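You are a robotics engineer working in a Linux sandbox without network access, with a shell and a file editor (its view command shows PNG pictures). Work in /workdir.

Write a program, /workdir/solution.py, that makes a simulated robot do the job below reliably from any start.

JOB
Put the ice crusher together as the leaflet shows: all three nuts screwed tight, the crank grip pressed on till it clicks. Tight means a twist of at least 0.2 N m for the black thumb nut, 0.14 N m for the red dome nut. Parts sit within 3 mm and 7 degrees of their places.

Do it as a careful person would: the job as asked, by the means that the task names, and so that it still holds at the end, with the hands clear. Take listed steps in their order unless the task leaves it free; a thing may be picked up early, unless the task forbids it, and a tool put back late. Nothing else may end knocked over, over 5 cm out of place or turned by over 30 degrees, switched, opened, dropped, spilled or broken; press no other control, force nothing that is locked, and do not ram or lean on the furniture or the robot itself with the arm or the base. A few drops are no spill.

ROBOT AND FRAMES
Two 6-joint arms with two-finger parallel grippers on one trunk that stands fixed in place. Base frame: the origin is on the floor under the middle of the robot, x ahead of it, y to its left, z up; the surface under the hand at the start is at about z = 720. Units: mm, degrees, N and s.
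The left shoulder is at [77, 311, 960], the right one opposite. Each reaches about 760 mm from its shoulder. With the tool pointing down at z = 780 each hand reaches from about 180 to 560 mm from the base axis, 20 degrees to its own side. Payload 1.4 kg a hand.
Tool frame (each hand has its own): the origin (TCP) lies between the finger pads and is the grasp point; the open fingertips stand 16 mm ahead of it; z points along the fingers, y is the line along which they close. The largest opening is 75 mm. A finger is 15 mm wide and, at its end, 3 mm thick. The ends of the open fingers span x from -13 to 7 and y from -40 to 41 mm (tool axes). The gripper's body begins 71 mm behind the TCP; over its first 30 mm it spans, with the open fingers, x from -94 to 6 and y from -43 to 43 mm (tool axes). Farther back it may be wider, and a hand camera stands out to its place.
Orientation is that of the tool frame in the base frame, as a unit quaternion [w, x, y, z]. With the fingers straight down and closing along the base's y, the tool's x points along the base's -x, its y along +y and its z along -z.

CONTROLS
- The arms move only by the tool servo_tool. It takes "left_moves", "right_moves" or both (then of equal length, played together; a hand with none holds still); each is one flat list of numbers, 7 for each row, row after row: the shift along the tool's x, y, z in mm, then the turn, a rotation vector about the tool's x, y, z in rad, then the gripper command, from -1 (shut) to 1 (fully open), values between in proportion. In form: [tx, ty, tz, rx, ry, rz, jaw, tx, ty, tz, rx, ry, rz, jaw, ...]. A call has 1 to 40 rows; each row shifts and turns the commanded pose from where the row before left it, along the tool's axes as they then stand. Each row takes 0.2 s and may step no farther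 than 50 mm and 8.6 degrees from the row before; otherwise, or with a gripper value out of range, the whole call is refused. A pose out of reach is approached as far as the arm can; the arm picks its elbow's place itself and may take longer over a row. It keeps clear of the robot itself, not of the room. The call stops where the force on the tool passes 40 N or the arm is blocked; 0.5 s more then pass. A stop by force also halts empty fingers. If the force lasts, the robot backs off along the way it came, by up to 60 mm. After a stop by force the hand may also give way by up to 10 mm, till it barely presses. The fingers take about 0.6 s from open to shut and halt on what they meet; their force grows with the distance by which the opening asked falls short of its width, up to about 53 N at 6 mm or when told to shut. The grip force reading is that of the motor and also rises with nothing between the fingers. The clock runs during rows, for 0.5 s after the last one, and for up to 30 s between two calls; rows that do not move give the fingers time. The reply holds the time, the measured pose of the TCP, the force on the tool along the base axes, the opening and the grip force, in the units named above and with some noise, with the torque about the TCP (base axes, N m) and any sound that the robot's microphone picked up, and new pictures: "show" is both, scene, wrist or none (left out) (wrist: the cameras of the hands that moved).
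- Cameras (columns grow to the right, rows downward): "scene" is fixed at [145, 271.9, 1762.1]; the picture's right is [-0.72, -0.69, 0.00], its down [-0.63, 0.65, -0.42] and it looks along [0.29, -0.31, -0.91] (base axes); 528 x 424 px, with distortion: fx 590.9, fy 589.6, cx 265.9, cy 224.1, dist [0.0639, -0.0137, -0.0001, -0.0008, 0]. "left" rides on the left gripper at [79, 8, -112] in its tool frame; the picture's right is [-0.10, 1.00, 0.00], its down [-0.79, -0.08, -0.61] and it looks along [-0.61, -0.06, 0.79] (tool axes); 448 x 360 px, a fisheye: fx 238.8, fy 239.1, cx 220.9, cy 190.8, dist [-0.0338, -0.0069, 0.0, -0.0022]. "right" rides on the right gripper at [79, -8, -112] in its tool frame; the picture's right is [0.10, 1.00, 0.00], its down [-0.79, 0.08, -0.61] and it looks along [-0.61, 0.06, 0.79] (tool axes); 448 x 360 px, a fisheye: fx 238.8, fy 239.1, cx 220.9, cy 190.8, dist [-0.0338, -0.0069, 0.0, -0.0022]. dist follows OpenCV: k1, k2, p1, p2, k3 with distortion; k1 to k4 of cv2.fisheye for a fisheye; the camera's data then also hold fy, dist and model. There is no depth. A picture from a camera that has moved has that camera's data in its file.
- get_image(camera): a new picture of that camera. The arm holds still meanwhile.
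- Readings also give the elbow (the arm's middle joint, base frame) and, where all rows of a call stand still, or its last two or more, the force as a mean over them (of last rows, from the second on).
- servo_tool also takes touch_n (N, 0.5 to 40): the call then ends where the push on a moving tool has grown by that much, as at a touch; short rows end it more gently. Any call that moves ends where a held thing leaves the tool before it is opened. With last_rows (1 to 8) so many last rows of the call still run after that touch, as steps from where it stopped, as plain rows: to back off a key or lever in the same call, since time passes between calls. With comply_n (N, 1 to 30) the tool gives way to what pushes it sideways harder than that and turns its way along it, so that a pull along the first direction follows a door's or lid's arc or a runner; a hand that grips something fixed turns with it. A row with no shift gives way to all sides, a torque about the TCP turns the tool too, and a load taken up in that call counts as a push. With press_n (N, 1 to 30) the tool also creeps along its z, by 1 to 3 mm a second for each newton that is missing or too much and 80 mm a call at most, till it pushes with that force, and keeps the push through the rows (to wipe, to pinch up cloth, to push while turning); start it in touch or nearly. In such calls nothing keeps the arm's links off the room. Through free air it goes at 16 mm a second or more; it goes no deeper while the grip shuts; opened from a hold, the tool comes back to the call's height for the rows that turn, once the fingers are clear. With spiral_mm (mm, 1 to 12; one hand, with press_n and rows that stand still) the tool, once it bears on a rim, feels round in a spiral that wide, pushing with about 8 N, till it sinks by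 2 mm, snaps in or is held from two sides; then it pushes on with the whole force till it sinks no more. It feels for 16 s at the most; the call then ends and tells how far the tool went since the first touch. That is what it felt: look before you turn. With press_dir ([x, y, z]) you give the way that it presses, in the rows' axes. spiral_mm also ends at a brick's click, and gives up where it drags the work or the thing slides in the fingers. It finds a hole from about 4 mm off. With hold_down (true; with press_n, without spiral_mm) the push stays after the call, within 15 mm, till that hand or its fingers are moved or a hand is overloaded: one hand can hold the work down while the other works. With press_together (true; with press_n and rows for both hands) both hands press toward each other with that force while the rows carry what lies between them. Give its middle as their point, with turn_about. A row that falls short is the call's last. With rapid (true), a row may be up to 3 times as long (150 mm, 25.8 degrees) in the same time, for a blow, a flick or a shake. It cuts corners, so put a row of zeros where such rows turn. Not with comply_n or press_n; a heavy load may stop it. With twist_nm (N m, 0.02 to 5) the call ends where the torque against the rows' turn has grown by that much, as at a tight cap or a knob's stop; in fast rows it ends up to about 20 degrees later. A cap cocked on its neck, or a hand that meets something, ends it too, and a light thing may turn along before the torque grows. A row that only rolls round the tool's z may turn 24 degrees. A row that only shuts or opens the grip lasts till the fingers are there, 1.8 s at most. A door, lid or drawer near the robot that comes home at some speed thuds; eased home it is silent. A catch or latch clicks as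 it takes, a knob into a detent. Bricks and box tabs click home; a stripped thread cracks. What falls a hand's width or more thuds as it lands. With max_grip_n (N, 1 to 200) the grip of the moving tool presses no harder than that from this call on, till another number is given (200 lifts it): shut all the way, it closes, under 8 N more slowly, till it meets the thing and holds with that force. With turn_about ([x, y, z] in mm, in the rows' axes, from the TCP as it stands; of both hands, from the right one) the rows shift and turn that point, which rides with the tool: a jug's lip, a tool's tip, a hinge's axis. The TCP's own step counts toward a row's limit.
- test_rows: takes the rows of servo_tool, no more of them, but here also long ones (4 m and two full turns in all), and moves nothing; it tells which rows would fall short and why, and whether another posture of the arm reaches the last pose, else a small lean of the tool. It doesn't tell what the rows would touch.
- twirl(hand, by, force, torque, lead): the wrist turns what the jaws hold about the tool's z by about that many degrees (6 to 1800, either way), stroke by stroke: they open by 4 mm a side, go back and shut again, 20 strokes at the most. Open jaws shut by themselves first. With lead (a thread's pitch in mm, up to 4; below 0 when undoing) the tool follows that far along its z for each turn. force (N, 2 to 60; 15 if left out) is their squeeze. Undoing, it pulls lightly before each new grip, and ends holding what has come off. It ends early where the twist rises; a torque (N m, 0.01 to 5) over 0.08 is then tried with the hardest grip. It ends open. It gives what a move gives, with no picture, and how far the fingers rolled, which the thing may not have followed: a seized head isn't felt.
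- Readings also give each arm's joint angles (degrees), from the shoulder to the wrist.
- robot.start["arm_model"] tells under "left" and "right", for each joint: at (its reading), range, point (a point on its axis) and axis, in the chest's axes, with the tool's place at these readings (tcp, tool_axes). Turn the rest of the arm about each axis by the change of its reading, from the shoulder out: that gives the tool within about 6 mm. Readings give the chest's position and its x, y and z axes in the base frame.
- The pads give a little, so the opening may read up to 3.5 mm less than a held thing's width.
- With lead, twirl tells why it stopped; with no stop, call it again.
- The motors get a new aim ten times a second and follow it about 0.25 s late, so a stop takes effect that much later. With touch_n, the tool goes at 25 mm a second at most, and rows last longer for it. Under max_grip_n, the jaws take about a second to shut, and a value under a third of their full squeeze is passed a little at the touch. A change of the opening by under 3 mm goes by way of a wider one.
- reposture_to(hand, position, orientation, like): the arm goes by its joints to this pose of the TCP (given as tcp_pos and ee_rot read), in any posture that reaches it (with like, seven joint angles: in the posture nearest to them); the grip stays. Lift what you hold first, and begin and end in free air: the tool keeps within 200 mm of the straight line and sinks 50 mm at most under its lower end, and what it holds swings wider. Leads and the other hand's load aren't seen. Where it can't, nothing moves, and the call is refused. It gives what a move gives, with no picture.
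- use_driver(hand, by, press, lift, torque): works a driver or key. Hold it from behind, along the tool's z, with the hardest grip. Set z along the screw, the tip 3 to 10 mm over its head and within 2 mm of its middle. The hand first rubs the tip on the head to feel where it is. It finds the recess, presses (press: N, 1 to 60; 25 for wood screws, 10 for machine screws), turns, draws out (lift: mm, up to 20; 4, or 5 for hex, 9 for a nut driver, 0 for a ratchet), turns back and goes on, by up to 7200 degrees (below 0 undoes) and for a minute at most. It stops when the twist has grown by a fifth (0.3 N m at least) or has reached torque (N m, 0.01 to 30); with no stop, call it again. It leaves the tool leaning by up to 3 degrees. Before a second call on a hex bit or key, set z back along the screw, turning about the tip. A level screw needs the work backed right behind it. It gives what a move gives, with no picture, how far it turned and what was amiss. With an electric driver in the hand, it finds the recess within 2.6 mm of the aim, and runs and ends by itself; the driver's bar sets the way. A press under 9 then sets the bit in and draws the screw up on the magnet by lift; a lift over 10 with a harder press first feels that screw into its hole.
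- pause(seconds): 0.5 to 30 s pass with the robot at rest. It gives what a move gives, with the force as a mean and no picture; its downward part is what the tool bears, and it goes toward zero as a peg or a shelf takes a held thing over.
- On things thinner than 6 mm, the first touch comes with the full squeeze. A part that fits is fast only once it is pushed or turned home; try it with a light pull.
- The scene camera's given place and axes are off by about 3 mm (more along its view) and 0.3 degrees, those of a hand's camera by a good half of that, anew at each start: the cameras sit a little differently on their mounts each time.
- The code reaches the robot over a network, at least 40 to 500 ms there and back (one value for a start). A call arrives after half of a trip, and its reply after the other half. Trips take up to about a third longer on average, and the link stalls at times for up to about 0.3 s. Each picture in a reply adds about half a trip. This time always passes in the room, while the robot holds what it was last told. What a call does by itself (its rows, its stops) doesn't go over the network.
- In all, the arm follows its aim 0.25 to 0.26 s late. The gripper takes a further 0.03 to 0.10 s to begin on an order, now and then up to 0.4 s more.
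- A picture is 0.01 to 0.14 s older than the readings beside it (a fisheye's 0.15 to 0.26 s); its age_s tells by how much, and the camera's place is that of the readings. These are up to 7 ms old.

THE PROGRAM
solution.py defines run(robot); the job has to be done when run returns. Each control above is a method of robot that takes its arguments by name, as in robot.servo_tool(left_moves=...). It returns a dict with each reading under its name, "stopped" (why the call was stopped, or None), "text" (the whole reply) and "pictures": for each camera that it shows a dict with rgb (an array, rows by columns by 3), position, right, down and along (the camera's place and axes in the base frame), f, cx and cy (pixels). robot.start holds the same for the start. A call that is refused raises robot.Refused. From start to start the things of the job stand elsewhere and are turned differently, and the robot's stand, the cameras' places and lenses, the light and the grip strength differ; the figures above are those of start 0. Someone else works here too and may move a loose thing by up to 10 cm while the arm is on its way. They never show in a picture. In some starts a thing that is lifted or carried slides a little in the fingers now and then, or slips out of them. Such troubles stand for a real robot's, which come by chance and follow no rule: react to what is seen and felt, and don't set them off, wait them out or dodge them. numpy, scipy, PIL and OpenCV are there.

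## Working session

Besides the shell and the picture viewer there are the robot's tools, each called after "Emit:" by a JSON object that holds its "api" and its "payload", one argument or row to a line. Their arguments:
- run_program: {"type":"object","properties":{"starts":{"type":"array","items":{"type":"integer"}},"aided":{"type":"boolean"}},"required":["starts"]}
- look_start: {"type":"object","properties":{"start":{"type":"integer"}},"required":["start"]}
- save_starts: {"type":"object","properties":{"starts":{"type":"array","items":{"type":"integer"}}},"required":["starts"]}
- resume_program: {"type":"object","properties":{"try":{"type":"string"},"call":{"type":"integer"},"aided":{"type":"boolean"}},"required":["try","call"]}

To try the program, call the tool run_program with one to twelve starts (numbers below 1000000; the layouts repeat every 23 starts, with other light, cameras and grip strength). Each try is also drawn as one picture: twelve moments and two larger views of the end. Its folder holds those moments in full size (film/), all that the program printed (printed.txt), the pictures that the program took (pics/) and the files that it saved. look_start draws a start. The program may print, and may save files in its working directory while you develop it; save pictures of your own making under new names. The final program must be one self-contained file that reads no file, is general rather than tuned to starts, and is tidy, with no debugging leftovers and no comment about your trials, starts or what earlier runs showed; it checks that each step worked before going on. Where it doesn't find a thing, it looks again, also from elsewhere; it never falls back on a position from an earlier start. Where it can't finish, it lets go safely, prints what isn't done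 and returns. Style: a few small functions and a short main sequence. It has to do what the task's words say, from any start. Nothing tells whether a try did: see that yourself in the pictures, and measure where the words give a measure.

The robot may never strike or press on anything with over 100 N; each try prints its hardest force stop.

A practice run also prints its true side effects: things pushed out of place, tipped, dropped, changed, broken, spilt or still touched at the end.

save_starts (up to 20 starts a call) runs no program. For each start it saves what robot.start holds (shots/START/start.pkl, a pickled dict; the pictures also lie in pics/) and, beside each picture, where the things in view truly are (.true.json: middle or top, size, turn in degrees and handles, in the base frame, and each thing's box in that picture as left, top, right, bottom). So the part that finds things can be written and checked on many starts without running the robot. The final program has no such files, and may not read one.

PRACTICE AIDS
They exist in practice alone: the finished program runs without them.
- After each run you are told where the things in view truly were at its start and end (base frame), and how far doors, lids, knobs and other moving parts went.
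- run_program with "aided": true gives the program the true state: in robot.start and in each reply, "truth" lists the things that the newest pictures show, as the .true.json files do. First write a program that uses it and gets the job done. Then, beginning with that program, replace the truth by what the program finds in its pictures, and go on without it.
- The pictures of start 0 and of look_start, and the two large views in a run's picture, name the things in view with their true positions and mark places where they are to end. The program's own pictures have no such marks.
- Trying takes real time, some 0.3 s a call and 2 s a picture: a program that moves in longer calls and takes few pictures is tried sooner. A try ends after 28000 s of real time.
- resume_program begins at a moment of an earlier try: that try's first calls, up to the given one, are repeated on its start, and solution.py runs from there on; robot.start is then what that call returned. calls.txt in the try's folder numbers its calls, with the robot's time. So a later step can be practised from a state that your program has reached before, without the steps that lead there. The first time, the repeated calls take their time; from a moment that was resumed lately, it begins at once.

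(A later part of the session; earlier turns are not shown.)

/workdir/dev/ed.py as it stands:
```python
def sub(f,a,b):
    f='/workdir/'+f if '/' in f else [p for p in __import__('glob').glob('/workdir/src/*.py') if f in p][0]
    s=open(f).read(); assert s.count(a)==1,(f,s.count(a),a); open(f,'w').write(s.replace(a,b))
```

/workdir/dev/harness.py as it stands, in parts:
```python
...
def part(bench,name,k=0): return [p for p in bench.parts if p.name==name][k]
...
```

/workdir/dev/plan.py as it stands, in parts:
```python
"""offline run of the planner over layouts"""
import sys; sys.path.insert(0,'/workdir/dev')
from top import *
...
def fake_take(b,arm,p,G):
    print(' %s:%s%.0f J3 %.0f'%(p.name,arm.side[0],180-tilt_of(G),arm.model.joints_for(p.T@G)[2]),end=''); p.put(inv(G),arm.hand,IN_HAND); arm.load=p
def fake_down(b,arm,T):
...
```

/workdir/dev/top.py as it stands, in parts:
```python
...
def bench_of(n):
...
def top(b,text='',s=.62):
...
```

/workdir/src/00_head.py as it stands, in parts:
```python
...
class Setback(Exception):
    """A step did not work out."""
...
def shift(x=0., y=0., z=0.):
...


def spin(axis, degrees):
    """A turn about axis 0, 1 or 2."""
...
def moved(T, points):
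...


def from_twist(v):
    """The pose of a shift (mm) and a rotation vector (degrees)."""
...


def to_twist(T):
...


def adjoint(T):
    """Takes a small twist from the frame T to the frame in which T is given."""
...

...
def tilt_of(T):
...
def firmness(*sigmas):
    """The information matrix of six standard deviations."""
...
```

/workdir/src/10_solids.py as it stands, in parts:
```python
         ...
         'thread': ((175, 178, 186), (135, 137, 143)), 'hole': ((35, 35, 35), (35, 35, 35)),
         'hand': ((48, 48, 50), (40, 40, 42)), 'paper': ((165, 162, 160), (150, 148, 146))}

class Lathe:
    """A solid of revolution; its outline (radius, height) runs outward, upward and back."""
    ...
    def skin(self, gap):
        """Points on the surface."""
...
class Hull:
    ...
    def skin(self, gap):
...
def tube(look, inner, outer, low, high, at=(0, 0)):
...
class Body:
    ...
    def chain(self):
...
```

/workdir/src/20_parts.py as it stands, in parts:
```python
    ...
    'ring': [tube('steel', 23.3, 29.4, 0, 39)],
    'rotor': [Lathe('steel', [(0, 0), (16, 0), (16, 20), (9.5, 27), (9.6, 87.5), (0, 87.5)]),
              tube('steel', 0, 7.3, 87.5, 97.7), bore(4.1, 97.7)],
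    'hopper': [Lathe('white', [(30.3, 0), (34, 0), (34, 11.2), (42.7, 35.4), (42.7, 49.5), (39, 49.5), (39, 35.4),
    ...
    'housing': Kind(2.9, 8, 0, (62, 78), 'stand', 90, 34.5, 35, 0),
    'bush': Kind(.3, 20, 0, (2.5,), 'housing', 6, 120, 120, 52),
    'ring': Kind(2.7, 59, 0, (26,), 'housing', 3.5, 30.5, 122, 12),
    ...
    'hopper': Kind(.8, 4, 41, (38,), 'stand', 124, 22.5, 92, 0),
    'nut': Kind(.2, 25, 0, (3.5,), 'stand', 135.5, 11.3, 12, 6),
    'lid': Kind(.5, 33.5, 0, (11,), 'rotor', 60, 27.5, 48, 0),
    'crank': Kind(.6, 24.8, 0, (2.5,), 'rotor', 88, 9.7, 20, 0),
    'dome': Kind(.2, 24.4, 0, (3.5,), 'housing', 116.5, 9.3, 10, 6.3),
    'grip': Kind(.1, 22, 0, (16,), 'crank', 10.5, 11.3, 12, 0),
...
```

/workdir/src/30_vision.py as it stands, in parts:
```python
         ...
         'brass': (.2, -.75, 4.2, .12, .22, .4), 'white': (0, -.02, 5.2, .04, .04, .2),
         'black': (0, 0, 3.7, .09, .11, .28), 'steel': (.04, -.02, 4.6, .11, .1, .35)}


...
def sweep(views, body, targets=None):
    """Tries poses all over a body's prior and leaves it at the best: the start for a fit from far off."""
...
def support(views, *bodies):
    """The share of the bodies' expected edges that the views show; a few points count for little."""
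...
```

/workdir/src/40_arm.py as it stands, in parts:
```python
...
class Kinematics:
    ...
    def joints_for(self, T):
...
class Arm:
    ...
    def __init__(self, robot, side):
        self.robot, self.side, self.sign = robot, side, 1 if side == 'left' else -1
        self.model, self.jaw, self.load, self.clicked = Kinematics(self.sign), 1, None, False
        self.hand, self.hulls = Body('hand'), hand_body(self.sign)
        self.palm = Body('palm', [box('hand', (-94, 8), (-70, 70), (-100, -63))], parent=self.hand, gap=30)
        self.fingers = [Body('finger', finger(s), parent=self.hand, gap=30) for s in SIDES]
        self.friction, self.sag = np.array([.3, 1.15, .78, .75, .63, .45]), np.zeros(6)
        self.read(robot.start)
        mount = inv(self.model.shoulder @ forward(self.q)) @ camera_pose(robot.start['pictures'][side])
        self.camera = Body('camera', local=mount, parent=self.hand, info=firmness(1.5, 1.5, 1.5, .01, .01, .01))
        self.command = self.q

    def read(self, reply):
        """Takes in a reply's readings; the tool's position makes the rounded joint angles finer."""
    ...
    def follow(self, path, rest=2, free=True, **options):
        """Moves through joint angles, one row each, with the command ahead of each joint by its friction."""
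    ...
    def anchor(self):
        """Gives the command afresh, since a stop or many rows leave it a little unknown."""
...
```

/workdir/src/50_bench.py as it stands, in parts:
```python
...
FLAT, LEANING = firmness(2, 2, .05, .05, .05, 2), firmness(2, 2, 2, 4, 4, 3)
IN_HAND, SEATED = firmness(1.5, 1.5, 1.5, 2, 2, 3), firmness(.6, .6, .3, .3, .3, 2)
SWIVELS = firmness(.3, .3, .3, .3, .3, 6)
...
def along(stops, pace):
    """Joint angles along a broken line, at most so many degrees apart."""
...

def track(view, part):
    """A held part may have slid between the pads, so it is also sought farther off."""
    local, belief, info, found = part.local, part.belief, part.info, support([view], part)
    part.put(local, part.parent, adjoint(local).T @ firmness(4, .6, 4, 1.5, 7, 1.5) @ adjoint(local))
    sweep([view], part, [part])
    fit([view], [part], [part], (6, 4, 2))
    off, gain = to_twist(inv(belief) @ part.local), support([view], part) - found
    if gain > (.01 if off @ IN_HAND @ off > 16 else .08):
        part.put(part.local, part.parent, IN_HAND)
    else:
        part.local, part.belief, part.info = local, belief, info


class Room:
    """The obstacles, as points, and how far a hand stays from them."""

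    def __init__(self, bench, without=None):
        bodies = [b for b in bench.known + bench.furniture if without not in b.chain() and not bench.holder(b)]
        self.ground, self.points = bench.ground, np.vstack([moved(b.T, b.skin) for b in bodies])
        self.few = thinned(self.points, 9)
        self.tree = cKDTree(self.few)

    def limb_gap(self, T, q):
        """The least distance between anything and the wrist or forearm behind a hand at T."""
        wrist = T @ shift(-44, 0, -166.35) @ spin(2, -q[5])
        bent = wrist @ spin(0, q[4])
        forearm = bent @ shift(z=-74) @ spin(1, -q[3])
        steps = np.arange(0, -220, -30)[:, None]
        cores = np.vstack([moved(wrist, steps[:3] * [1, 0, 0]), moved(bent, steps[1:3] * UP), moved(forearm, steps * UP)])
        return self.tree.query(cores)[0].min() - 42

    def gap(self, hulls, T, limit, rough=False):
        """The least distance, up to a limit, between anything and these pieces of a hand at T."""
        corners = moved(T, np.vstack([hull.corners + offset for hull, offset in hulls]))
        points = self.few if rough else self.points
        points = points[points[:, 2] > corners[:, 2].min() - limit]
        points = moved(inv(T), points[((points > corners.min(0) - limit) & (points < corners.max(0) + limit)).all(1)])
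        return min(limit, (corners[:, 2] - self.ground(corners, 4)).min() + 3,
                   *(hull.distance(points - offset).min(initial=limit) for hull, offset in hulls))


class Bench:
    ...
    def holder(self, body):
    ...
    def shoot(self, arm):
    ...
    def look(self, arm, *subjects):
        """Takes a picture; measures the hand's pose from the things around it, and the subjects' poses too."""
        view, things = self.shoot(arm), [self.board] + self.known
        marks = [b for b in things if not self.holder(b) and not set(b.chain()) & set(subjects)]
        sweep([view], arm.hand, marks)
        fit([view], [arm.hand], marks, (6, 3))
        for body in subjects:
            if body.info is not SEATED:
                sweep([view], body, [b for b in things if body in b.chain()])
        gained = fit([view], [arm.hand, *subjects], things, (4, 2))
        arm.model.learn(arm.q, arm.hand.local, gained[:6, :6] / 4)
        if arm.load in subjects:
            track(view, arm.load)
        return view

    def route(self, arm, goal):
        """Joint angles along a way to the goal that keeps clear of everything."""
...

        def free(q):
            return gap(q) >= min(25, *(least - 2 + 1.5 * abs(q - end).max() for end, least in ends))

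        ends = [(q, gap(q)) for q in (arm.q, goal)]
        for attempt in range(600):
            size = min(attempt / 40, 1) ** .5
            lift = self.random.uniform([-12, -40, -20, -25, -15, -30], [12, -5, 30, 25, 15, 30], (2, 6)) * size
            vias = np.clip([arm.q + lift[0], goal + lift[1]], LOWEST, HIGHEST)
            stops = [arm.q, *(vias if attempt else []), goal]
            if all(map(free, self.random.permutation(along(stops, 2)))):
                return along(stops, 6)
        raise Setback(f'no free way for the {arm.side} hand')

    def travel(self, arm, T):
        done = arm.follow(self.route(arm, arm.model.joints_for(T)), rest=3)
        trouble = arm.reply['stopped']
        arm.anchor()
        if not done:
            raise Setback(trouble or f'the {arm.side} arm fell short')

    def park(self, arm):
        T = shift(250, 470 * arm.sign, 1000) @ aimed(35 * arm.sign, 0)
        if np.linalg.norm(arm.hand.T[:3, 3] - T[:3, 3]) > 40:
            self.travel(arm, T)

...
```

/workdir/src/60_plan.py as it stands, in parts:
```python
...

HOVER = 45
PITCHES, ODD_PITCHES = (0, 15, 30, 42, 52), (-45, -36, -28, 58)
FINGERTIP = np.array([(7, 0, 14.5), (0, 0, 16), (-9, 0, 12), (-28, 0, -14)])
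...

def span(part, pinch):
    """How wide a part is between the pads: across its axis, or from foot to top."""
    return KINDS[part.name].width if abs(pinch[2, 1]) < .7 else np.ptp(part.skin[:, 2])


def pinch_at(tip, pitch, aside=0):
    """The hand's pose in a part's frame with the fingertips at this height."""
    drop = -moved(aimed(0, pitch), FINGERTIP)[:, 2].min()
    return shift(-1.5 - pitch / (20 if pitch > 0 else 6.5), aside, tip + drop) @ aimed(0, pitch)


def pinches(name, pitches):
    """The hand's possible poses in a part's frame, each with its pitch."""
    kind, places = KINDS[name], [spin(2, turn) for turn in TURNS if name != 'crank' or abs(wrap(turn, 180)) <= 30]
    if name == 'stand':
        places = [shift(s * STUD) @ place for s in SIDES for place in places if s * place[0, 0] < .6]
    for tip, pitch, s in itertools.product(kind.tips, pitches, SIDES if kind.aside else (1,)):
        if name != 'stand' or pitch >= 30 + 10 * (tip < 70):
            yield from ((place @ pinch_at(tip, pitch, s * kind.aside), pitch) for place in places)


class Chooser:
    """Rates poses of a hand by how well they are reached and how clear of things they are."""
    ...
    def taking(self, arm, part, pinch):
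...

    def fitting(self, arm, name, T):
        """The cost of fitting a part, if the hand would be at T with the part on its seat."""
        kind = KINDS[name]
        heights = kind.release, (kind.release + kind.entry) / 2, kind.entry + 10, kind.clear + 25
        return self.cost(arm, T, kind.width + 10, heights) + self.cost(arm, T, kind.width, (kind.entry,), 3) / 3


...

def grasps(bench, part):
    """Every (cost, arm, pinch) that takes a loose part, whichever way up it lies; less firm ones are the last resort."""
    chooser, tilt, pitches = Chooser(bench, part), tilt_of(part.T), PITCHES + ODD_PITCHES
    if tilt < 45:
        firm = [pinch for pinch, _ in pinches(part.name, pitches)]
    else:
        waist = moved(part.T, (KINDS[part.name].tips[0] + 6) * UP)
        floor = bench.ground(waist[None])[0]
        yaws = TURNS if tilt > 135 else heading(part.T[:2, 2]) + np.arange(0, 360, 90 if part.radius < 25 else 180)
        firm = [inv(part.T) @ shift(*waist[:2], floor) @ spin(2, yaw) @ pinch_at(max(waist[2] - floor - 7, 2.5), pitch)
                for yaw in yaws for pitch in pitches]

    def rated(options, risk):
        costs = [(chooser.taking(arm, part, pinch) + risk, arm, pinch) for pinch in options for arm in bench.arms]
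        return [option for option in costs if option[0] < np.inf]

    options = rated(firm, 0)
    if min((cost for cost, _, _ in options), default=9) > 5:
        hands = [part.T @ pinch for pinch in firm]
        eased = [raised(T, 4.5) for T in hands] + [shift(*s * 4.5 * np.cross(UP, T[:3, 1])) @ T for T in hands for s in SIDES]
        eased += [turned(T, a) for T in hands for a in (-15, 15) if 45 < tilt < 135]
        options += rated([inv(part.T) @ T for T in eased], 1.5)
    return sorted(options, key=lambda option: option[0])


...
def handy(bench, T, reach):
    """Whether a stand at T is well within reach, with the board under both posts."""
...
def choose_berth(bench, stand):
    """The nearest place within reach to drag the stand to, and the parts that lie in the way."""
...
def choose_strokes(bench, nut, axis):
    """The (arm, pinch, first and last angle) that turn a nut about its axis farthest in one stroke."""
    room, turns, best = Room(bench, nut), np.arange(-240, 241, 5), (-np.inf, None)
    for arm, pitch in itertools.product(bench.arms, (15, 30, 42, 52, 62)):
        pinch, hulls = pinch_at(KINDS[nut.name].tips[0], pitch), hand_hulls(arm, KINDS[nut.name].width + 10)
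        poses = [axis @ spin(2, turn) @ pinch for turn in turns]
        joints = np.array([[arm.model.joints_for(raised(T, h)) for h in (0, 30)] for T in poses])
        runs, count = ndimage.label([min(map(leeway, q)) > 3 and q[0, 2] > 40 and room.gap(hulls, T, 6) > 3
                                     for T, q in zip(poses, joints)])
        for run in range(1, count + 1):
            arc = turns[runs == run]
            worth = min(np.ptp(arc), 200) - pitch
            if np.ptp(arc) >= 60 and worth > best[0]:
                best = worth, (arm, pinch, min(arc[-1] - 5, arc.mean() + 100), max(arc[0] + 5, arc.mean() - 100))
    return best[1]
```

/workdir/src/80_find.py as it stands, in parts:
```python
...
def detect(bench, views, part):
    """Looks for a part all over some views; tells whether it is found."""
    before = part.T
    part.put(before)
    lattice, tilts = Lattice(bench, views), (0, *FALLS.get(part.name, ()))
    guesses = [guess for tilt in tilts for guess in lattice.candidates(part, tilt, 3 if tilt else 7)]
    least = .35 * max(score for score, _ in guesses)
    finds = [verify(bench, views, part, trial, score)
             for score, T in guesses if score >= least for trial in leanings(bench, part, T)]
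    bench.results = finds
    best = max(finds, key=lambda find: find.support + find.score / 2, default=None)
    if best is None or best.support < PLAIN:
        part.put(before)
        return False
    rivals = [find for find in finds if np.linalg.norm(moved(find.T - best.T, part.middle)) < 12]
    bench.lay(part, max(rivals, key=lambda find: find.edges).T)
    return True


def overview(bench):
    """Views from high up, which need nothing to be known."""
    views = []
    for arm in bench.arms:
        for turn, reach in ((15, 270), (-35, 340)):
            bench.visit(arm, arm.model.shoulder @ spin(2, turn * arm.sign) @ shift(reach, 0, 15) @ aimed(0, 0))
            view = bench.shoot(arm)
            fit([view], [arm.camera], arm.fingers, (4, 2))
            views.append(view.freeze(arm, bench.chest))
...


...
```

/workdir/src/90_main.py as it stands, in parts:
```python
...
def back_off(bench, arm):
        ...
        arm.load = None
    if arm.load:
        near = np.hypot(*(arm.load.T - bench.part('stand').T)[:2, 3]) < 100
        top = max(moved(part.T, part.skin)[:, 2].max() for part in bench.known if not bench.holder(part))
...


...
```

```bash
cd /workdir; cp -r src tmp/src_028; cat > tmp/e1.py <<'E'
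import sys,re; sys.path.insert(0,'/workdir/dev')
from ed import sub
def cut(f,a,b,new):
    import glob
    p=[p for p in glob.glob('/workdir/src/*.py') if f in p][0]; s=open(p).read(); i=s.index(a); j=s.index(b,i); open(p,'w').write(s[:i]+new+s[j:])
# shapes
sub('10_',"'hand': ((48, 48, 50), (40, 40, 42)), 'paper'","'dull': ((95, 96, 103), (84, 85, 92)),\n         'hand': ((48, 48, 50), (40, 40, 42)), 'paper'")
sub('30_',"'steel': (.04, -.02, 4.6, .11, .1, .35)}","'steel': (.04, -.02, 4.6, .11, .1, .35)}\nTINTS['dull'] = TINTS['steel']")
sub('20_',"""[Lathe('steel', [(0, 0), (16, 0), (16, 20), (9.5, 27), (9.6, 87.5), (0, 87.5)]),
              tube('steel', 0, 7.3""","""[Lathe('dull', [(0, 0), (16, 0), (16, 20), (9.5, 27), (9.6, 86), (0, 86)]), tube('steel', 0, 9.6, 86, 87.5),
              tube('steel', 0, 7.3""")
sub('20_',"Kind(.5, 33.5, 0, (11,), 'rotor', 60, 27.5, 48, 0)","Kind(.5, 33.5, 0, (11,), 'rotor', 60, 22.8, 48, 0)")
sub('20_',"Kind(.3, 20, 0, (2.5,)","Kind(.3, 20, 0, (1.5,)")
sub('20_',"Kind(.2, 25, 0, (3.5,)","Kind(.2, 25, 0, (2.5,)")
sub('20_',"Kind(.2, 24.4, 0, (3.5,)","Kind(.2, 24.4, 0, (2.5,)")
sub('20_',"Kind(.6, 24.8, 0, (2.5,)","Kind(.6, 24.8, 0, (1,)")
sub('60_',"pinch_at(KINDS[nut.name].tips[0], pitch), hand_hulls","pinch_at(3.5, pitch), hand_hulls")
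# camera mounts
sub('40_',"info=firmness(1.5, 1.5, 1.5, .01, .01, .01))","info=firmness(2.5, 2.5, 2.5, .01, .01, .01))")
sub('80_',"            fit([view], [arm.camera], arm.fingers, (4, 2))","            sweep([view], arm.camera, arm.fingers)\n            fit([view], [arm.camera], arm.fingers, (6, 4, 2))")
# held parts
sub('50_',"IN_HAND, SEATED = firmness(1.5, 1.5, 1.5, 2, 2, 3)","IN_HAND, SEATED = firmness(1.5, 1.5, 1.5, .6, .6, 3)")
cut('50_','def track(','class Room:','''def track(view, part):
    """Measures a held part. Little of it shows, so the grip counts for much, unless the part has slid between the pads."""
    belief, firm, finds = part.belief, part.info, []
    for info in (firm, adjoint(belief).T @ firmness(4, .6, 4, 1, 7, 1) @ adjoint(belief)):
        part.put(belief, part.parent, info)
        sweep([view], part, [part])
        gained = fit([view], [part], [part], (4, 2) if info is firm else (6, 4, 2))
        step = np.linalg.solve(gained + 10 * info, (gained + info) @ to_twist(inv(belief) @ part.local))
        finds.append((support([view], part), belief @ from_twist(step)))
    (stayed, near), (slid, far) = finds
    part.put(far if slid > stayed + .08 else belief, part.parent, firm)
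    part.local = far if slid > stayed + .08 else near


''')
sub('50_',"""        view, things = self.shoot(arm), [self.board] + self.known
        marks = [b for b in things if not self.holder(b) and not set(b.chain()) & set(subjects)]
""","""        view, things = self.shoot(arm), [self.board] + [b for b in self.known if not self.holder(b)]
        subjects = [b for b in subjects if b in things]
        marks = [b for b in things if not set(b.chain()) & set(subjects)]
""")
sub('50_',"        if arm.load in subjects:\n            track","        if arm.load:\n            track")
# routes
cut('50_','        def free(q):','    def park(','''        def free(q):
            return gap(q) >= min(margin, *(least - 2 + 1.5 * abs(q - end).max() for end, least in ends))

        ends = [(q, gap(q)) for q in (arm.q, goal)]
        for attempt in range(900):
            size, margin = min(attempt / 40, 1) ** .5 + attempt / 900, np.interp(attempt, (100, 700), (25, 9))
            lift = self.random.uniform([-12, -40, -20, -25, -15, -30], [12, -5, 30, 25, 15, 30], (2, 6)) * size
            vias = np.array([arm.q, goal]) + lift * self.random.uniform(.3, 1.2, (2, 1))
            stops = [arm.q, *(vias.clip(LOWEST + 4, HIGHEST - 4) if attempt else []), goal]
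            if all(map(free, self.random.permutation(along(stops, 2)))):
                return along(stops, 6)
        raise Setback(f'no free way for the {arm.side} hand')

    def travel(self, arm, T):
        goal = arm.model.joints_for(T)
        done = arm.follow(self.route(arm, goal), rest=3)
        trouble = arm.reply['stopped']
        arm.anchor()
        if trouble or not done and abs(arm.q - goal).max() > 3:
            raise Setback(trouble or f'the {arm.side} arm fell short')

''')
# the crank by its arm
cut('60_','def span(','def pinch_at(','''def by_shank(part, pinch):
    """Whether a pinch takes the crank by its flat shank rather than by its round hub."""
    return part.name == 'crank' and pinch[0, 3] > 14


def span(part, pinch):
    """How wide a part is between the pads: across its axis, or from foot to top."""
    if abs(pinch[2, 1]) > .7:
        return np.ptp(part.skin[:, 2])
    return 11.4 if by_shank(part, pinch) else KINDS[part.name].width


''')
sub('60_',"    if name == 'stand':\n        places","    if name == 'crank':\n        places += [shift(SHANK), shift(SHANK) @ spin(2, 180)]\n    if name == 'stand':\n        places")
sub('60_',"HOVER = 45\n","HOVER, SHANK = 45, 25\n")
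cut('60_','    def fitting(self','def grasps(','''    def fitting(self, arm, part, goal, pinch):
        """The cost of fitting a part that is held so, if its seat is at the goal."""
        kind, width, T = KINDS[part.name], span(part, pinch), goal @ pinch
        heights = kind.release, (kind.release + kind.entry) / 2, kind.entry + 10, kind.clear + 25
        return self.cost(arm, T, width + 10, heights) + self.cost(arm, T, width, (kind.entry,), 3) / 3

    def swinging(self, arm, crank, goal, pinch):
        """The crank goes on only where the hexagon lets it, and is then swung to the goal."""
        costs = [self.fitting(arm, crank, goal @ spin(2, turn), pinch) for turn in range(-56, 57, 28)]
        return min(np.mean(costs[k:k + 3]) for k in range(3)) + 4 * (not by_shank(crank, pinch))


def choose(bench, part, goals):
    """The best (arm, pinch, goal) by which one pinch takes the part to one of the goals; None if there is none."""
    chooser, best = Chooser(bench, part), (np.inf, None)
    rate = chooser.swinging if part.name == 'crank' else chooser.fitting
    for arm, (pinch, pitch) in itertools.product(bench.arms, pinches(part.name, PITCHES) if tilt_of(part.T) < 45 else ()):
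        cost = abs(pitch - 15) / 25 + chooser.taking(arm, part, pinch)
        for goal in goals if cost < best[0] else ():
            total = cost + rate(arm, part, goal, pinch)
            if total < best[0]:
                best = total, (arm, pinch, goal)
    return best[1]


''')
# detection
sub('80_',"    bench.results = finds\n","    taken = cKDTree(Room(bench, part).points)\n    finds = [find for find in finds if np.mean(taken.query(moved(find.T, part.skin))[0] < 4) < .2]\n    bench.results = finds\n")
E
python3 tmp/e1.py; sed -i "s/print(' %s:%s%.0f J3 %.0f'%(p.name,/print(' %s:%s%.0f J3 %.0f'%(p.name+'S'*by_shank(p,G),/" dev/plan.py
cat > dev/plan_crank.py <<'E'
import sys; sys.path.insert(0,'/workdir/dev')
from plan import *
for n in map(int,sys.argv[1:]):
    b=bench_of(n); st=b.part('stand')
    if not handy(b,st.T,548): st.put(choose_berth(b,st)[0],None,FLAT)
    for p,(name,x) in list(zip(b.parts[1:],STEPS))[:9]: p.put(shift(x,0,KINDS[name].seat),b.part(KINDS[name].base),SEATED)
    p=b.part('crank'); seat=b.part('rotor').T@shift(z=88); goals=[seat,seat@spin(2,180)]; print(n,end=' '); ch=Chooser(b,p)
    for want in (True,False):
        o=[(ch.taking(a,p,G)+abs(pi-15)/25,min(ch.swinging(a,p,g,G) for g in goals)-4*(not want),pi,a.side[0]) for a in b.arms for G,pi in pinches('crank',PITCHES) if by_shank(p,G)==want]
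        t=min(o,key=lambda x:x[0]+x[1]); print('shank' if want else 'hub','take %.1f fit %.1f p%d %s'%t,'| any take %.1f any fit %.1f'%(min(x[0] for x in o),min(x[1] for x in o)),end='   ')
    print()
E
(python3 dev/plan_crank.py 0 1 2 3 4 5 6 7 8 9 10 11 > tmp/a.txt & python3 dev/plan_crank.py 12 13 14 15 16 17 18 19 20 21 22 > tmp/b.txt; wait); cat tmp/a.txt tmp/b.txt
```

```text
0 shank take 6.0 fit 3.6 p52 r | any take 3.4 any fit 3.3   hub take 4.2 fit 4.2 p42 r | any take 1.8 any fit 4.1   
1 shank take inf fit inf p0 l | any take 4.3 any fit 3.3   hub take 5.5 fit 4.3 p30 r | any take 2.9 any fit 4.1   
2 shank take 5.0 fit 3.7 p42 l | any take 4.1 any fit 3.3   hub take 4.7 fit 5.0 p30 l | any take 3.1 any fit 4.1   
3 shank take 4.1 fit 3.6 p15 r | any take 4.1 any fit 3.1   hub take 4.0 fit 4.7 p15 r | any take 3.4 any fit 4.1   
4 shank take inf fit inf p0 l | any take inf any fit 3.1   hub take inf fit inf p0 l | any take inf any fit 4.0   
5 shank take inf fit inf p0 l | any take 3.8 any fit 3.3   hub take 5.6 fit 4.7 p30 l | any take 3.1 any fit 4.1   
6 shank take 4.1 fit 3.6 p15 r | any take 4.1 any fit 3.1   hub take 3.5 fit 4.3 p15 r | any take 3.5 any fit 4.1   
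7 shank take 5.6 fit 2.9 p30 r | any take 3.2 any fit 2.9   hub take 2.6 fit 4.4 p15 r | any take 1.4 any fit 4.0   
8 shank take inf fit inf p0 l | any take 3.6 any fit 2.8   hub take 4.9 fit 5.1 p52 l | any take 3.9 any fit 4.1   
9 shank take 4.7 fit 3.5 p42 r | any take 3.5 any fit 3.3   hub take 3.4 fit 4.3 p30 r | any take 3.0 any fit 4.1   
10 shank take 5.7 fit 3.5 p42 r | any take 3.3 any fit 3.3   hub take 4.9 fit 4.3 p42 r | any take 2.9 any fit 4.1   
11 shank take inf fit inf p0 l | any take 4.5 any fit 2.9   hub take 4.2 fit 4.2 p42 r | any take 3.7 any fit 4.2   
12 shank take 5.2 fit 3.6 p42 l | any take 3.5 any fit 3.3   hub take 5.1 fit 4.4 p42 l | any take 3.4 any fit 4.1   
13 shank take 5.5 fit 5.1 p52 r | any take 3.7 any fit 4.3   hub take 4.2 fit 4.3 p42 r | any take 3.1 any fit 4.2   
14 shank take 4.6 fit 3.6 p52 r | any take 3.1 any fit 3.3   hub take 4.9 fit 4.7 p30 l | any take 3.0 any fit 4.1   
15 shank take inf fit inf p0 l | any take inf any fit 3.3   hub take inf fit inf p0 l | any take inf any fit 4.1   
16 shank take 8.4 fit 3.6 p52 l | any take 8.4 any fit 3.3   hub take inf fit inf p0 l | any take inf any fit 4.1   
17 shank take 3.8 fit 4.1 p15 r | any take 3.8 any fit 3.3   hub take 3.3 fit 4.2 p15 r | any take 3.3 any fit 4.0   
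18 shank take 4.2 fit 3.4 p42 l | any take 3.1 any fit 3.3   hub take 4.6 fit 4.3 p42 l | any take 3.0 any fit 4.1   
19 shank take inf fit inf p0 l | any take inf any fit 2.9   hub take inf fit inf p0 l | any take inf any fit 4.2   
20 shank take 3.9 fit 2.9 p30 r | any take 3.3 any fit 2.9   hub take 3.3 fit 4.5 p15 r | any take 3.0 any fit 4.0   
21 shank take 8.6 fit 3.4 p52 l | any take 3.8 any fit 3.3   hub take 4.0 fit 4.2 p42 r | any take 3.3 any fit 4.1   
22 shank take 6.4 fit 3.6 p52 r | any take 6.0 any fit 3.3   hub take inf fit inf p0 l | any take inf any fit 4.1   
```

```bash
cd /workdir; wc -l src/*; cat src/70_hands.py
```

```text
   88 src/00_head.py
  160 src/10_solids.py
   88 src/20_parts.py
  220 src/30_vision.py
  221 src/40_arm.py
  164 src/50_bench.py
  294 src/60_plan.py
  384 src/70_hands.py
  191 src/80_find.py
  142 src/90_main.py
 1952 total
# ---------------------------------------------------------------- taking parts and laying them down

SURE = .16                              # the least support for a thing that is really there


def glance(bench, arm, part):
    """Measures a part's pose afresh."""
    view = bench.look(arm, part)
    if support([view], part) < SURE:
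        raise Setback(f'the {part.name} is not where it should be')
    if part.parent is None:
        bench.lay(part, part.T, view.camera.T[:3, 3])


def holds(arm, part):
    width = span(part, inv(part.T) @ arm.hand.T)
    return max(width - 6, .3) < arm.width < width + 4


def grasp(bench, arm, part, pinch, lift):
    """Comes down from so high and pinches a part."""
    arm.set_jaw(Chooser(bench, part).opening(arm, part, pinch)[1])
    bench.visit(arm, withdrawn(part.T @ pinch, lift))
    glance(bench, arm, part)
    arm.go(withdrawn(part.T @ pinch, 14), within=2.5)
    glance(bench, arm, part)
    arm.go(part.T @ pinch, 6, within=2)
    arm.open_to(0)
    if not holds(arm, part):
        raise Setback(f'the fingers missed the {part.name}')


def take(bench, arm, part, pinch):
    """Pinches a part and lifts it."""
    lift = HOVER if part.parent is None else KINDS[part.name].clear + 20
    grasp(bench, arm, part, pinch, lift)
    miss, across = to_twist(inv(arm.hand.T) @ part.T @ pinch), np.cross([0, 1, 0], pinch[2, :3])
    miss[1], miss[3:] = 0, miss[3:] - across * (across @ miss[3:])      # the pads centre it and square it up
    part.put(from_twist(miss) @ inv(pinch), arm.hand, IN_HAND)
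    arm.load = part
    if not arm.go(withdrawn(arm.hand.T, lift)) or not holds(arm, part):
        raise Setback(f'the {part.name} did not come up')
    glance(bench, arm, part)
    part.put(part.local, arm.hand, IN_HAND)


def let_go(arm, up):
    """Opens the fingers and draws them away."""
    arm.open_to(arm.width + 16)
    arm.load = None
    arm.go(withdrawn(arm.hand.T, up))


def set_down(bench, arm, T):
    """Lays the held part down where it touches the table with the hand at T."""
    part = arm.load
    bench.travel(arm, raised(T, 30))
    bench.look(arm, part)
    skin = moved(T @ part.local, part.skin)
    T = raised(T, (bench.ground(skin) - skin[:, 2]).max())
    arm.go(raised(T, 6), within=3)
    arm.go(T, 3, free=False)
    bench.lay(part, settled(part, part.T))
    let_go(arm, HOVER)
    part.info = firmness(5, 5, 1, 1, 1, 8)
    glance(bench, arm, part)


def put_aside(bench, arm):
    """Sets the held part down, as upright as may be, where there is room."""
    part, rests = arm.load, Rests(bench, arm.load)
    for tilt, spot in itertools.product((0, 90, 180), rests.spots):
        cost, T = rests.choose(arm, inv(part.local), spot, tilt)
        if cost < 8:
            return set_down(bench, arm, T)
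    raise Setback(f'there is no room to lay the {part.name} down')


def relocate(bench, part, goals=()):
    """Lays a part down at a handier place, and nearer to upright if it has fallen."""
    plan = choose_detour(bench, part, goals)
    if not plan:
        raise Setback(f'no hand can take the {part.name}')
    take(bench, plan[0], part, plan[1])
    set_down(bench, plan[0], plan[2])


def clear_away(bench, parts, zones):
    """Lays some parts down outside some zones, each given by its points."""
    bench.kept_free = zones
    for part in parts:
        relocate(bench, part)
    bench.kept_free = []


def fetch(bench, part, goals):
    """Gets a part into a hand, by way of the table if it must be turned or passed over; gives the hand and the goal."""
    for _ in range(5):
        plan = choose(bench, part, goals)
        if plan:
            take(bench, plan[0], part, plan[1])
            return plan[0], plan[2]
        other = None if grasps(bench, part) else hindrance(bench, part)
        if other:
            clear_away(bench, [other], [part.T[:3, 3] + tube('hole', 0, 170, 0, 1).skin(20)])
        else:
            relocate(bench, part, goals)
    raise Setback(f'no hand can take the {part.name} to its place')


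# ---------------------------------------------------------------- fitting parts

PUSH = 2.2
ASIDES = ((0, 0), (0, 0), (-1.3, 0), (1.3, 0), (0, 0), (0, 1.3), (0, -1.3), (-2.6, 0), (2.6, 0), (0, 0))
MOUTHS = {'housing': [(-STUD, 0, 22), (STUD, 0, 22)], 'hopper': [(-STUD, 0, 0), (STUD, 0, 0)]}


def zigzag(sway, roll=0):
    """Swings of the wrist's joints that rub a part sideways over a rim."""
    swing, time = np.zeros((27, 6)), np.arange(1, 25) * 2 * np.pi
    swing[:24, 4], swing[:24, 5] = np.linspace(.6, 1, 24) * sway * np.sin(time / 8), roll * np.sin(time / 12)
    return swing


class Fitting:
    """A held part on its way to its seat."""

    def __init__(self, bench, arm, seat):
        self.bench, self.arm, self.part, self.seat = bench, arm, arm.load, seat
        self.kind, self.mouths = KINDS[self.part.name], np.array(MOUTHS.get(self.part.name, [(0, 0, 0)]), float)
        self.short, self.rim = self.part.name == 'dome', -np.inf
        self.unfelt = len(self.mouths) == 1 and self.part.name not in ('dome', 'grip')

    def over(self, rise):
        """The hand's pose with the part so far over its seat."""
        return raised(self.seat.T, rise) @ inv(self.part.local)

    def misses(self):
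        """From the part's holes to where they belong."""
        return moved(self.seat.T, self.mouths) - moved(self.part.T, self.mouths)

    def rise(self):
        return -self.misses()[:, 2].min()

    def astray(self):
        return np.hypot(*self.misses()[:, :2].T).max()

    def look(self):
        view = watch(self.bench, self.arm, self.seat, self.part)
        if not holds(self.arm, self.part) or support([view], self.part) < SURE * .7:
            raise Setback(f'the {self.part.name} has slipped')
        return view

    def approach(self):
        self.bench.travel(self.arm, self.over(self.kind.clear + 22))
        view = self.look()
        if self.kind.clear > self.kind.entry + 15:
            self.arm.go(self.over(self.kind.clear + 10), 8, within=2)
        return view

    def hover(self):
        self.arm.go(self.over(self.kind.entry + 6), 8, within=2)
        self.arm.anchor()
        return self.look()

    def align(self, aside):
        """Brings the holes over their places, but so many mm outward and sideways."""
        offset = (spin(2, self.arm.q[0]) @ shift(*aside))[:3, 3]
        for _ in range(5):
            if np.hypot(*(self.misses() + offset)[:, :2].T).max() > .6:
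                self.arm.nudge(moved(self.part.T, self.mouths), self.misses() + offset)

    def touch(self):
        """A picture hardly tells how far off the part is; but now it bears on a rim of known height."""
        ray = unit(self.part.T[:3, 3] - self.arm.camera.T[:3, 3])
        slide = ray * np.clip((self.kind.entry - .2 - self.rise()) * ray[2] / (ray[2] ** 2 + .15), -4, 4)
        own, self.unfelt = np.r_[ray @ self.part.T[:3, :3], 0, 0, 0], False
        self.part.put(inv(self.arm.hand.T) @ shift(*slide) @ self.part.T, self.arm.hand, IN_HAND + 2 * np.outer(own, own))

    def sunk(self):
        """Whether the part has gone on; if it seems so, it must also go deeper."""
        if self.rise() < self.kind.entry - 1.5:
            self.arm.lean(min(self.rise() - self.kind.release, 5), PUSH + 1)
        height = forward(self.arm.q)[2, 3]
        self.rim = max(self.rim, height)
        return self.astray() < 4 and (self.rise() < self.kind.entry - 3.5 or self.short and height < self.rim - 1.7)

    def peck(self, aside, roll=0):
        """One try at setting the part on; it is lifted again if that fails."""
        self.align(aside)
        self.arm.lean(self.rise() - self.kind.entry, PUSH)
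        if self.sunk():
            return True
        self.look()
        if self.unfelt and self.rise() > self.kind.entry - 2.5:
            self.touch()
        if self.astray() < 2.5:
            self.arm.lean(0, PUSH, zigzag(2, roll))
            if self.sunk():
                return True
        self.arm.hoist(self.kind.entry + 4 - self.rise())
        if not 0 < self.rise() - self.kind.entry < 10 or self.astray() > 7:
            self.hover()
        return False

    def enter(self):
        """A part that goes on only a short way first feels for the height of the rim."""
        self.hover()
        if not any(self.peck(aside) for aside in ((0, 4.5),) * self.short + ASIDES):
            raise Setback(f'the {self.part.name} does not go on')

    def lower(self):
        for _ in range(3):
            self.arm.go(self.over(self.kind.release - 2), 5, free=False)
            if self.rise() < self.kind.release + 2.5:
                break
            self.arm.lean(0, PUSH + 1, zigzag(2))

    def release(self, rise=0):
        """Lets go, and checks that the part then sits so far over its seat."""
        self.part.put(raised(self.seat.local, rise), self.seat.parent, SEATED)
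        let_go(self.arm, max(50, self.kind.clear - self.kind.release + 15))
        check_seat(self.bench, self.arm, self.part, self.seat, rise)


def watch(bench, arm, seat, part):
    """Measures the assembly under a seat, and the part that belongs there."""
    stand = bench.part('stand')
    view = bench.look(arm, *seat.parent.chain(), part)
    if support([view], *[b for b in bench.parts if stand in b.chain()]) < SURE:
        raise Setback('the stand is not where it should be')
    stand.belief = stand.local
    if seat.parent.info is SWIVELS:
        crank = seat.parent
        crank.belief = shift(z=KINDS['crank'].seat) @ spin(2, heading(crank.local[:2, 0])) @ spin(1, 2.3)
    return view


def check_seat(bench, arm, part, seat, rise=0, slack=2.2):
    """Makes sure that a part sits so far over its seat; else it is noted where it hangs, or as lost."""
    crank = part.name == 'crank'
    for attempt in range(arm is None, 3):
        if attempt:
            arm, T = choose_view(bench, moved(seat.T, part.middle * 1.6 * UP), [arm] if arm else bench.arms, attempt - 1)
            bench.visit(arm, T)
        part.put(raised(seat.local, rise) @ spin(1, 4 * crank), seat.parent, firmness(.7, .7, 3, 2, 2, 3 + 4 * crank))
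        view = watch(bench, arm, seat, part)
        off = to_twist(inv(part.belief) @ part.local)
        if support([view], part) > SURE and abs(off[2]) < slack and np.hypot(*off[3:5]) < 5:
            return part.put(turned(part.belief, off[5]), seat.parent, SWIVELS if crank else SEATED)
    poses = []
    for height in np.arange(0, KINDS[part.name].entry + 3, 6):
        part.put(raised(seat.local, height), seat.parent, firmness(2, 2, 3, 5, 5, 5))
        sweep([view], part, [part])
        fit([view], [part], [part], (4, 2))
        poses.append((support([view], part), part.local))
    found, local = max(poses, key=lambda pair: pair[0])
    part.put(local, seat.parent, LEANING) if found > SURE else part.put(seat.T)
    raise Setback(f'the {part.name} does not sit right')


def hex_corners(view, rotor):
    """For each heading from 0 to 59 degrees: how clearly the rotor's hexagon shows an edge there."""
    toward = heading(view.camera.T[:3, 3] - rotor.T[:3, 3])
    angles = (toward + wrap(np.arange(60) - toward, 60) + np.array([-7, 7])[:, None, None]) * DEG
    points = np.stack(np.broadcast_arrays(7.8 * np.cos(angles), 7.8 * np.sin(angles), np.arange(89.5, 96)[:, None]), -1)
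    before, after = np.median(lookup(view.rgb, view.project(points + rotor.T[:3, 3])), axis=1)
    return np.linalg.norm(after - before, axis=1)


def engage(fitting, view):
    """Sets the crank on the rotor's hexagon, and then turns it along the stand."""
    seat, rotor, arm = fitting.seat, fitting.seat.parent, fitting.arm
    straight, corners = seat.local, hex_corners(view, rotor) + hex_corners(fitting.hover(), rotor)
    phase = corners.argmax() + 30 - heading(seat.T[:2, 0])
    for trial in (0, 0, 10, -10, 20, -20, 30, 0):
        seat.local = straight @ spin(2, wrap(phase + trial, 60))
        fitting.hover()
        if any(fitting.peck(aside, 4) for aside in ASIDES[:3]):
            fitting.lower()
            seat.local = straight
            arm.go(fitting.over(0), 3, free=False)
            return
    raise Setback('the crank does not go on')


def press(fitting):
    """Pushes the grip down till it has clicked, and leaves the crank along the stand."""
    arm, crank = fitting.arm, fitting.seat.parent
    fitting.lower()
    for force in range(6, 22, 3):
        arm.bear(force)
        if arm.clicked:
            break
    arm.bear(0)
    if not arm.clicked:
        raise Setback('the grip does not click')
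    fitting.look()
    askew = wrap(heading(crank.T[:2, 0]) - heading(fitting.bench.part('stand').T[:2, 0]), 180)
    if abs(askew) > 3:
        crank.put(turned(crank.belief, -askew), crank.parent, SWIVELS)
        arm.go(fitting.over(0), 3, free=False)


# ---------------------------------------------------------------- screwing

TIGHT = {'nut': .34, 'dome': .24}       # N m beyond the joints' friction, with a margin


class Screwing:
    """A hand that turns a nut down its thread, stroke by stroke."""

    def __init__(self, bench, nut, seat):
        self.bench, self.nut, self.seat, self.idle = bench, nut, seat, [.08]
        plan = choose_strokes(bench, nut, shift(*seat.T[:3, 3]))
        if not plan:
            raise Setback(f'no hand can turn the {nut.name}')
        self.arm, self.pinch, self.first, self.last = plan
        self.opening = KINDS[nut.name].width + 12

    def hold(self, angle, rise=0):
        return shift(*self.seat.T[:2, 3], self.nut.T[2, 3] + rise) @ spin(2, angle) @ self.pinch

    def swing(self, start, end, rise, **options):
        angles = np.linspace(start, end, int(abs(end - start) / 7.5) + 2)[1:]
        return self.arm.follow([self.arm.model.joints_for(self.hold(a, rise)) for a in angles], **options)

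    def measure(self):
        self.nut.put(shift(*self.seat.local[:2, 3], self.nut.local[2, 3]), self.seat.parent, firmness(.5, .5, 1.5, 1, 1, 3))
        if support([watch(self.bench, self.arm, self.seat, self.nut)], self.nut) < SURE * .7:
            self.nut.put(self.nut.T)
            raise Setback(f'the {self.nut.name} has come off')
        self.nut.local[2, 3] = np.clip(self.nut.local[2, 3], self.seat.local[2, 3], self.seat.local[2, 3] + 8)

    def reach(self):
        self.arm.set_jaw(self.opening)
        self.bench.visit(self.arm, self.hold(self.first, 30))
        self.measure()

    def grip(self, force):
        self.arm.go(self.hold(self.first, 1.5), 6, within=2)
        self.arm.open_to(0, force)

    def go_back(self):
        """Lets go and swings to where a stroke begins."""
        self.arm.open_to(self.opening)
        turn = heading((self.arm.hand.T @ inv(self.pinch))[:2, 0])
        middle = (self.first + self.last) / 2
        self.swing(middle + wrap(turn - middle), self.first, 2)
        self.arm.anchor()

    def stroke(self):
        """A light stroke; tells whether the nut ran free all the way."""
        self.grip(15)
        free = self.swing(self.first, self.last, 0, free=False, twist_nm=.12)
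        self.idle += [self.arm.twist] * free
        return free

    def wring(self):
        """A slow and firm stroke; tells whether the nut got tight."""
        self.grip(40)
        wanted = TIGHT[self.nut.name] + np.clip(np.median(self.idle), 0, .2)
        for angle in np.arange(self.first - 4, max(self.last, self.first - 90), -4):
            self.arm.follow([self.arm.model.joints_for(self.hold(angle, 1))], free=False)
            if self.arm.twist > wanted:
                self.arm.send([self.arm.q])
                return True
        return False

    def run(self):
        self.reach()
        for count in range(1, int(4500 / (self.first - self.last))):
            free = self.stroke()
            self.go_back()
            if not free:
                if self.wring():
                    let_go(self.arm, 50)
                    return check_seat(self.bench, self.arm, self.nut, self.seat)
                self.go_back()
            if count % 3 == 0 or not free:
                self.measure()
        raise Setback(f'the {self.nut.name} does not get tight')
```

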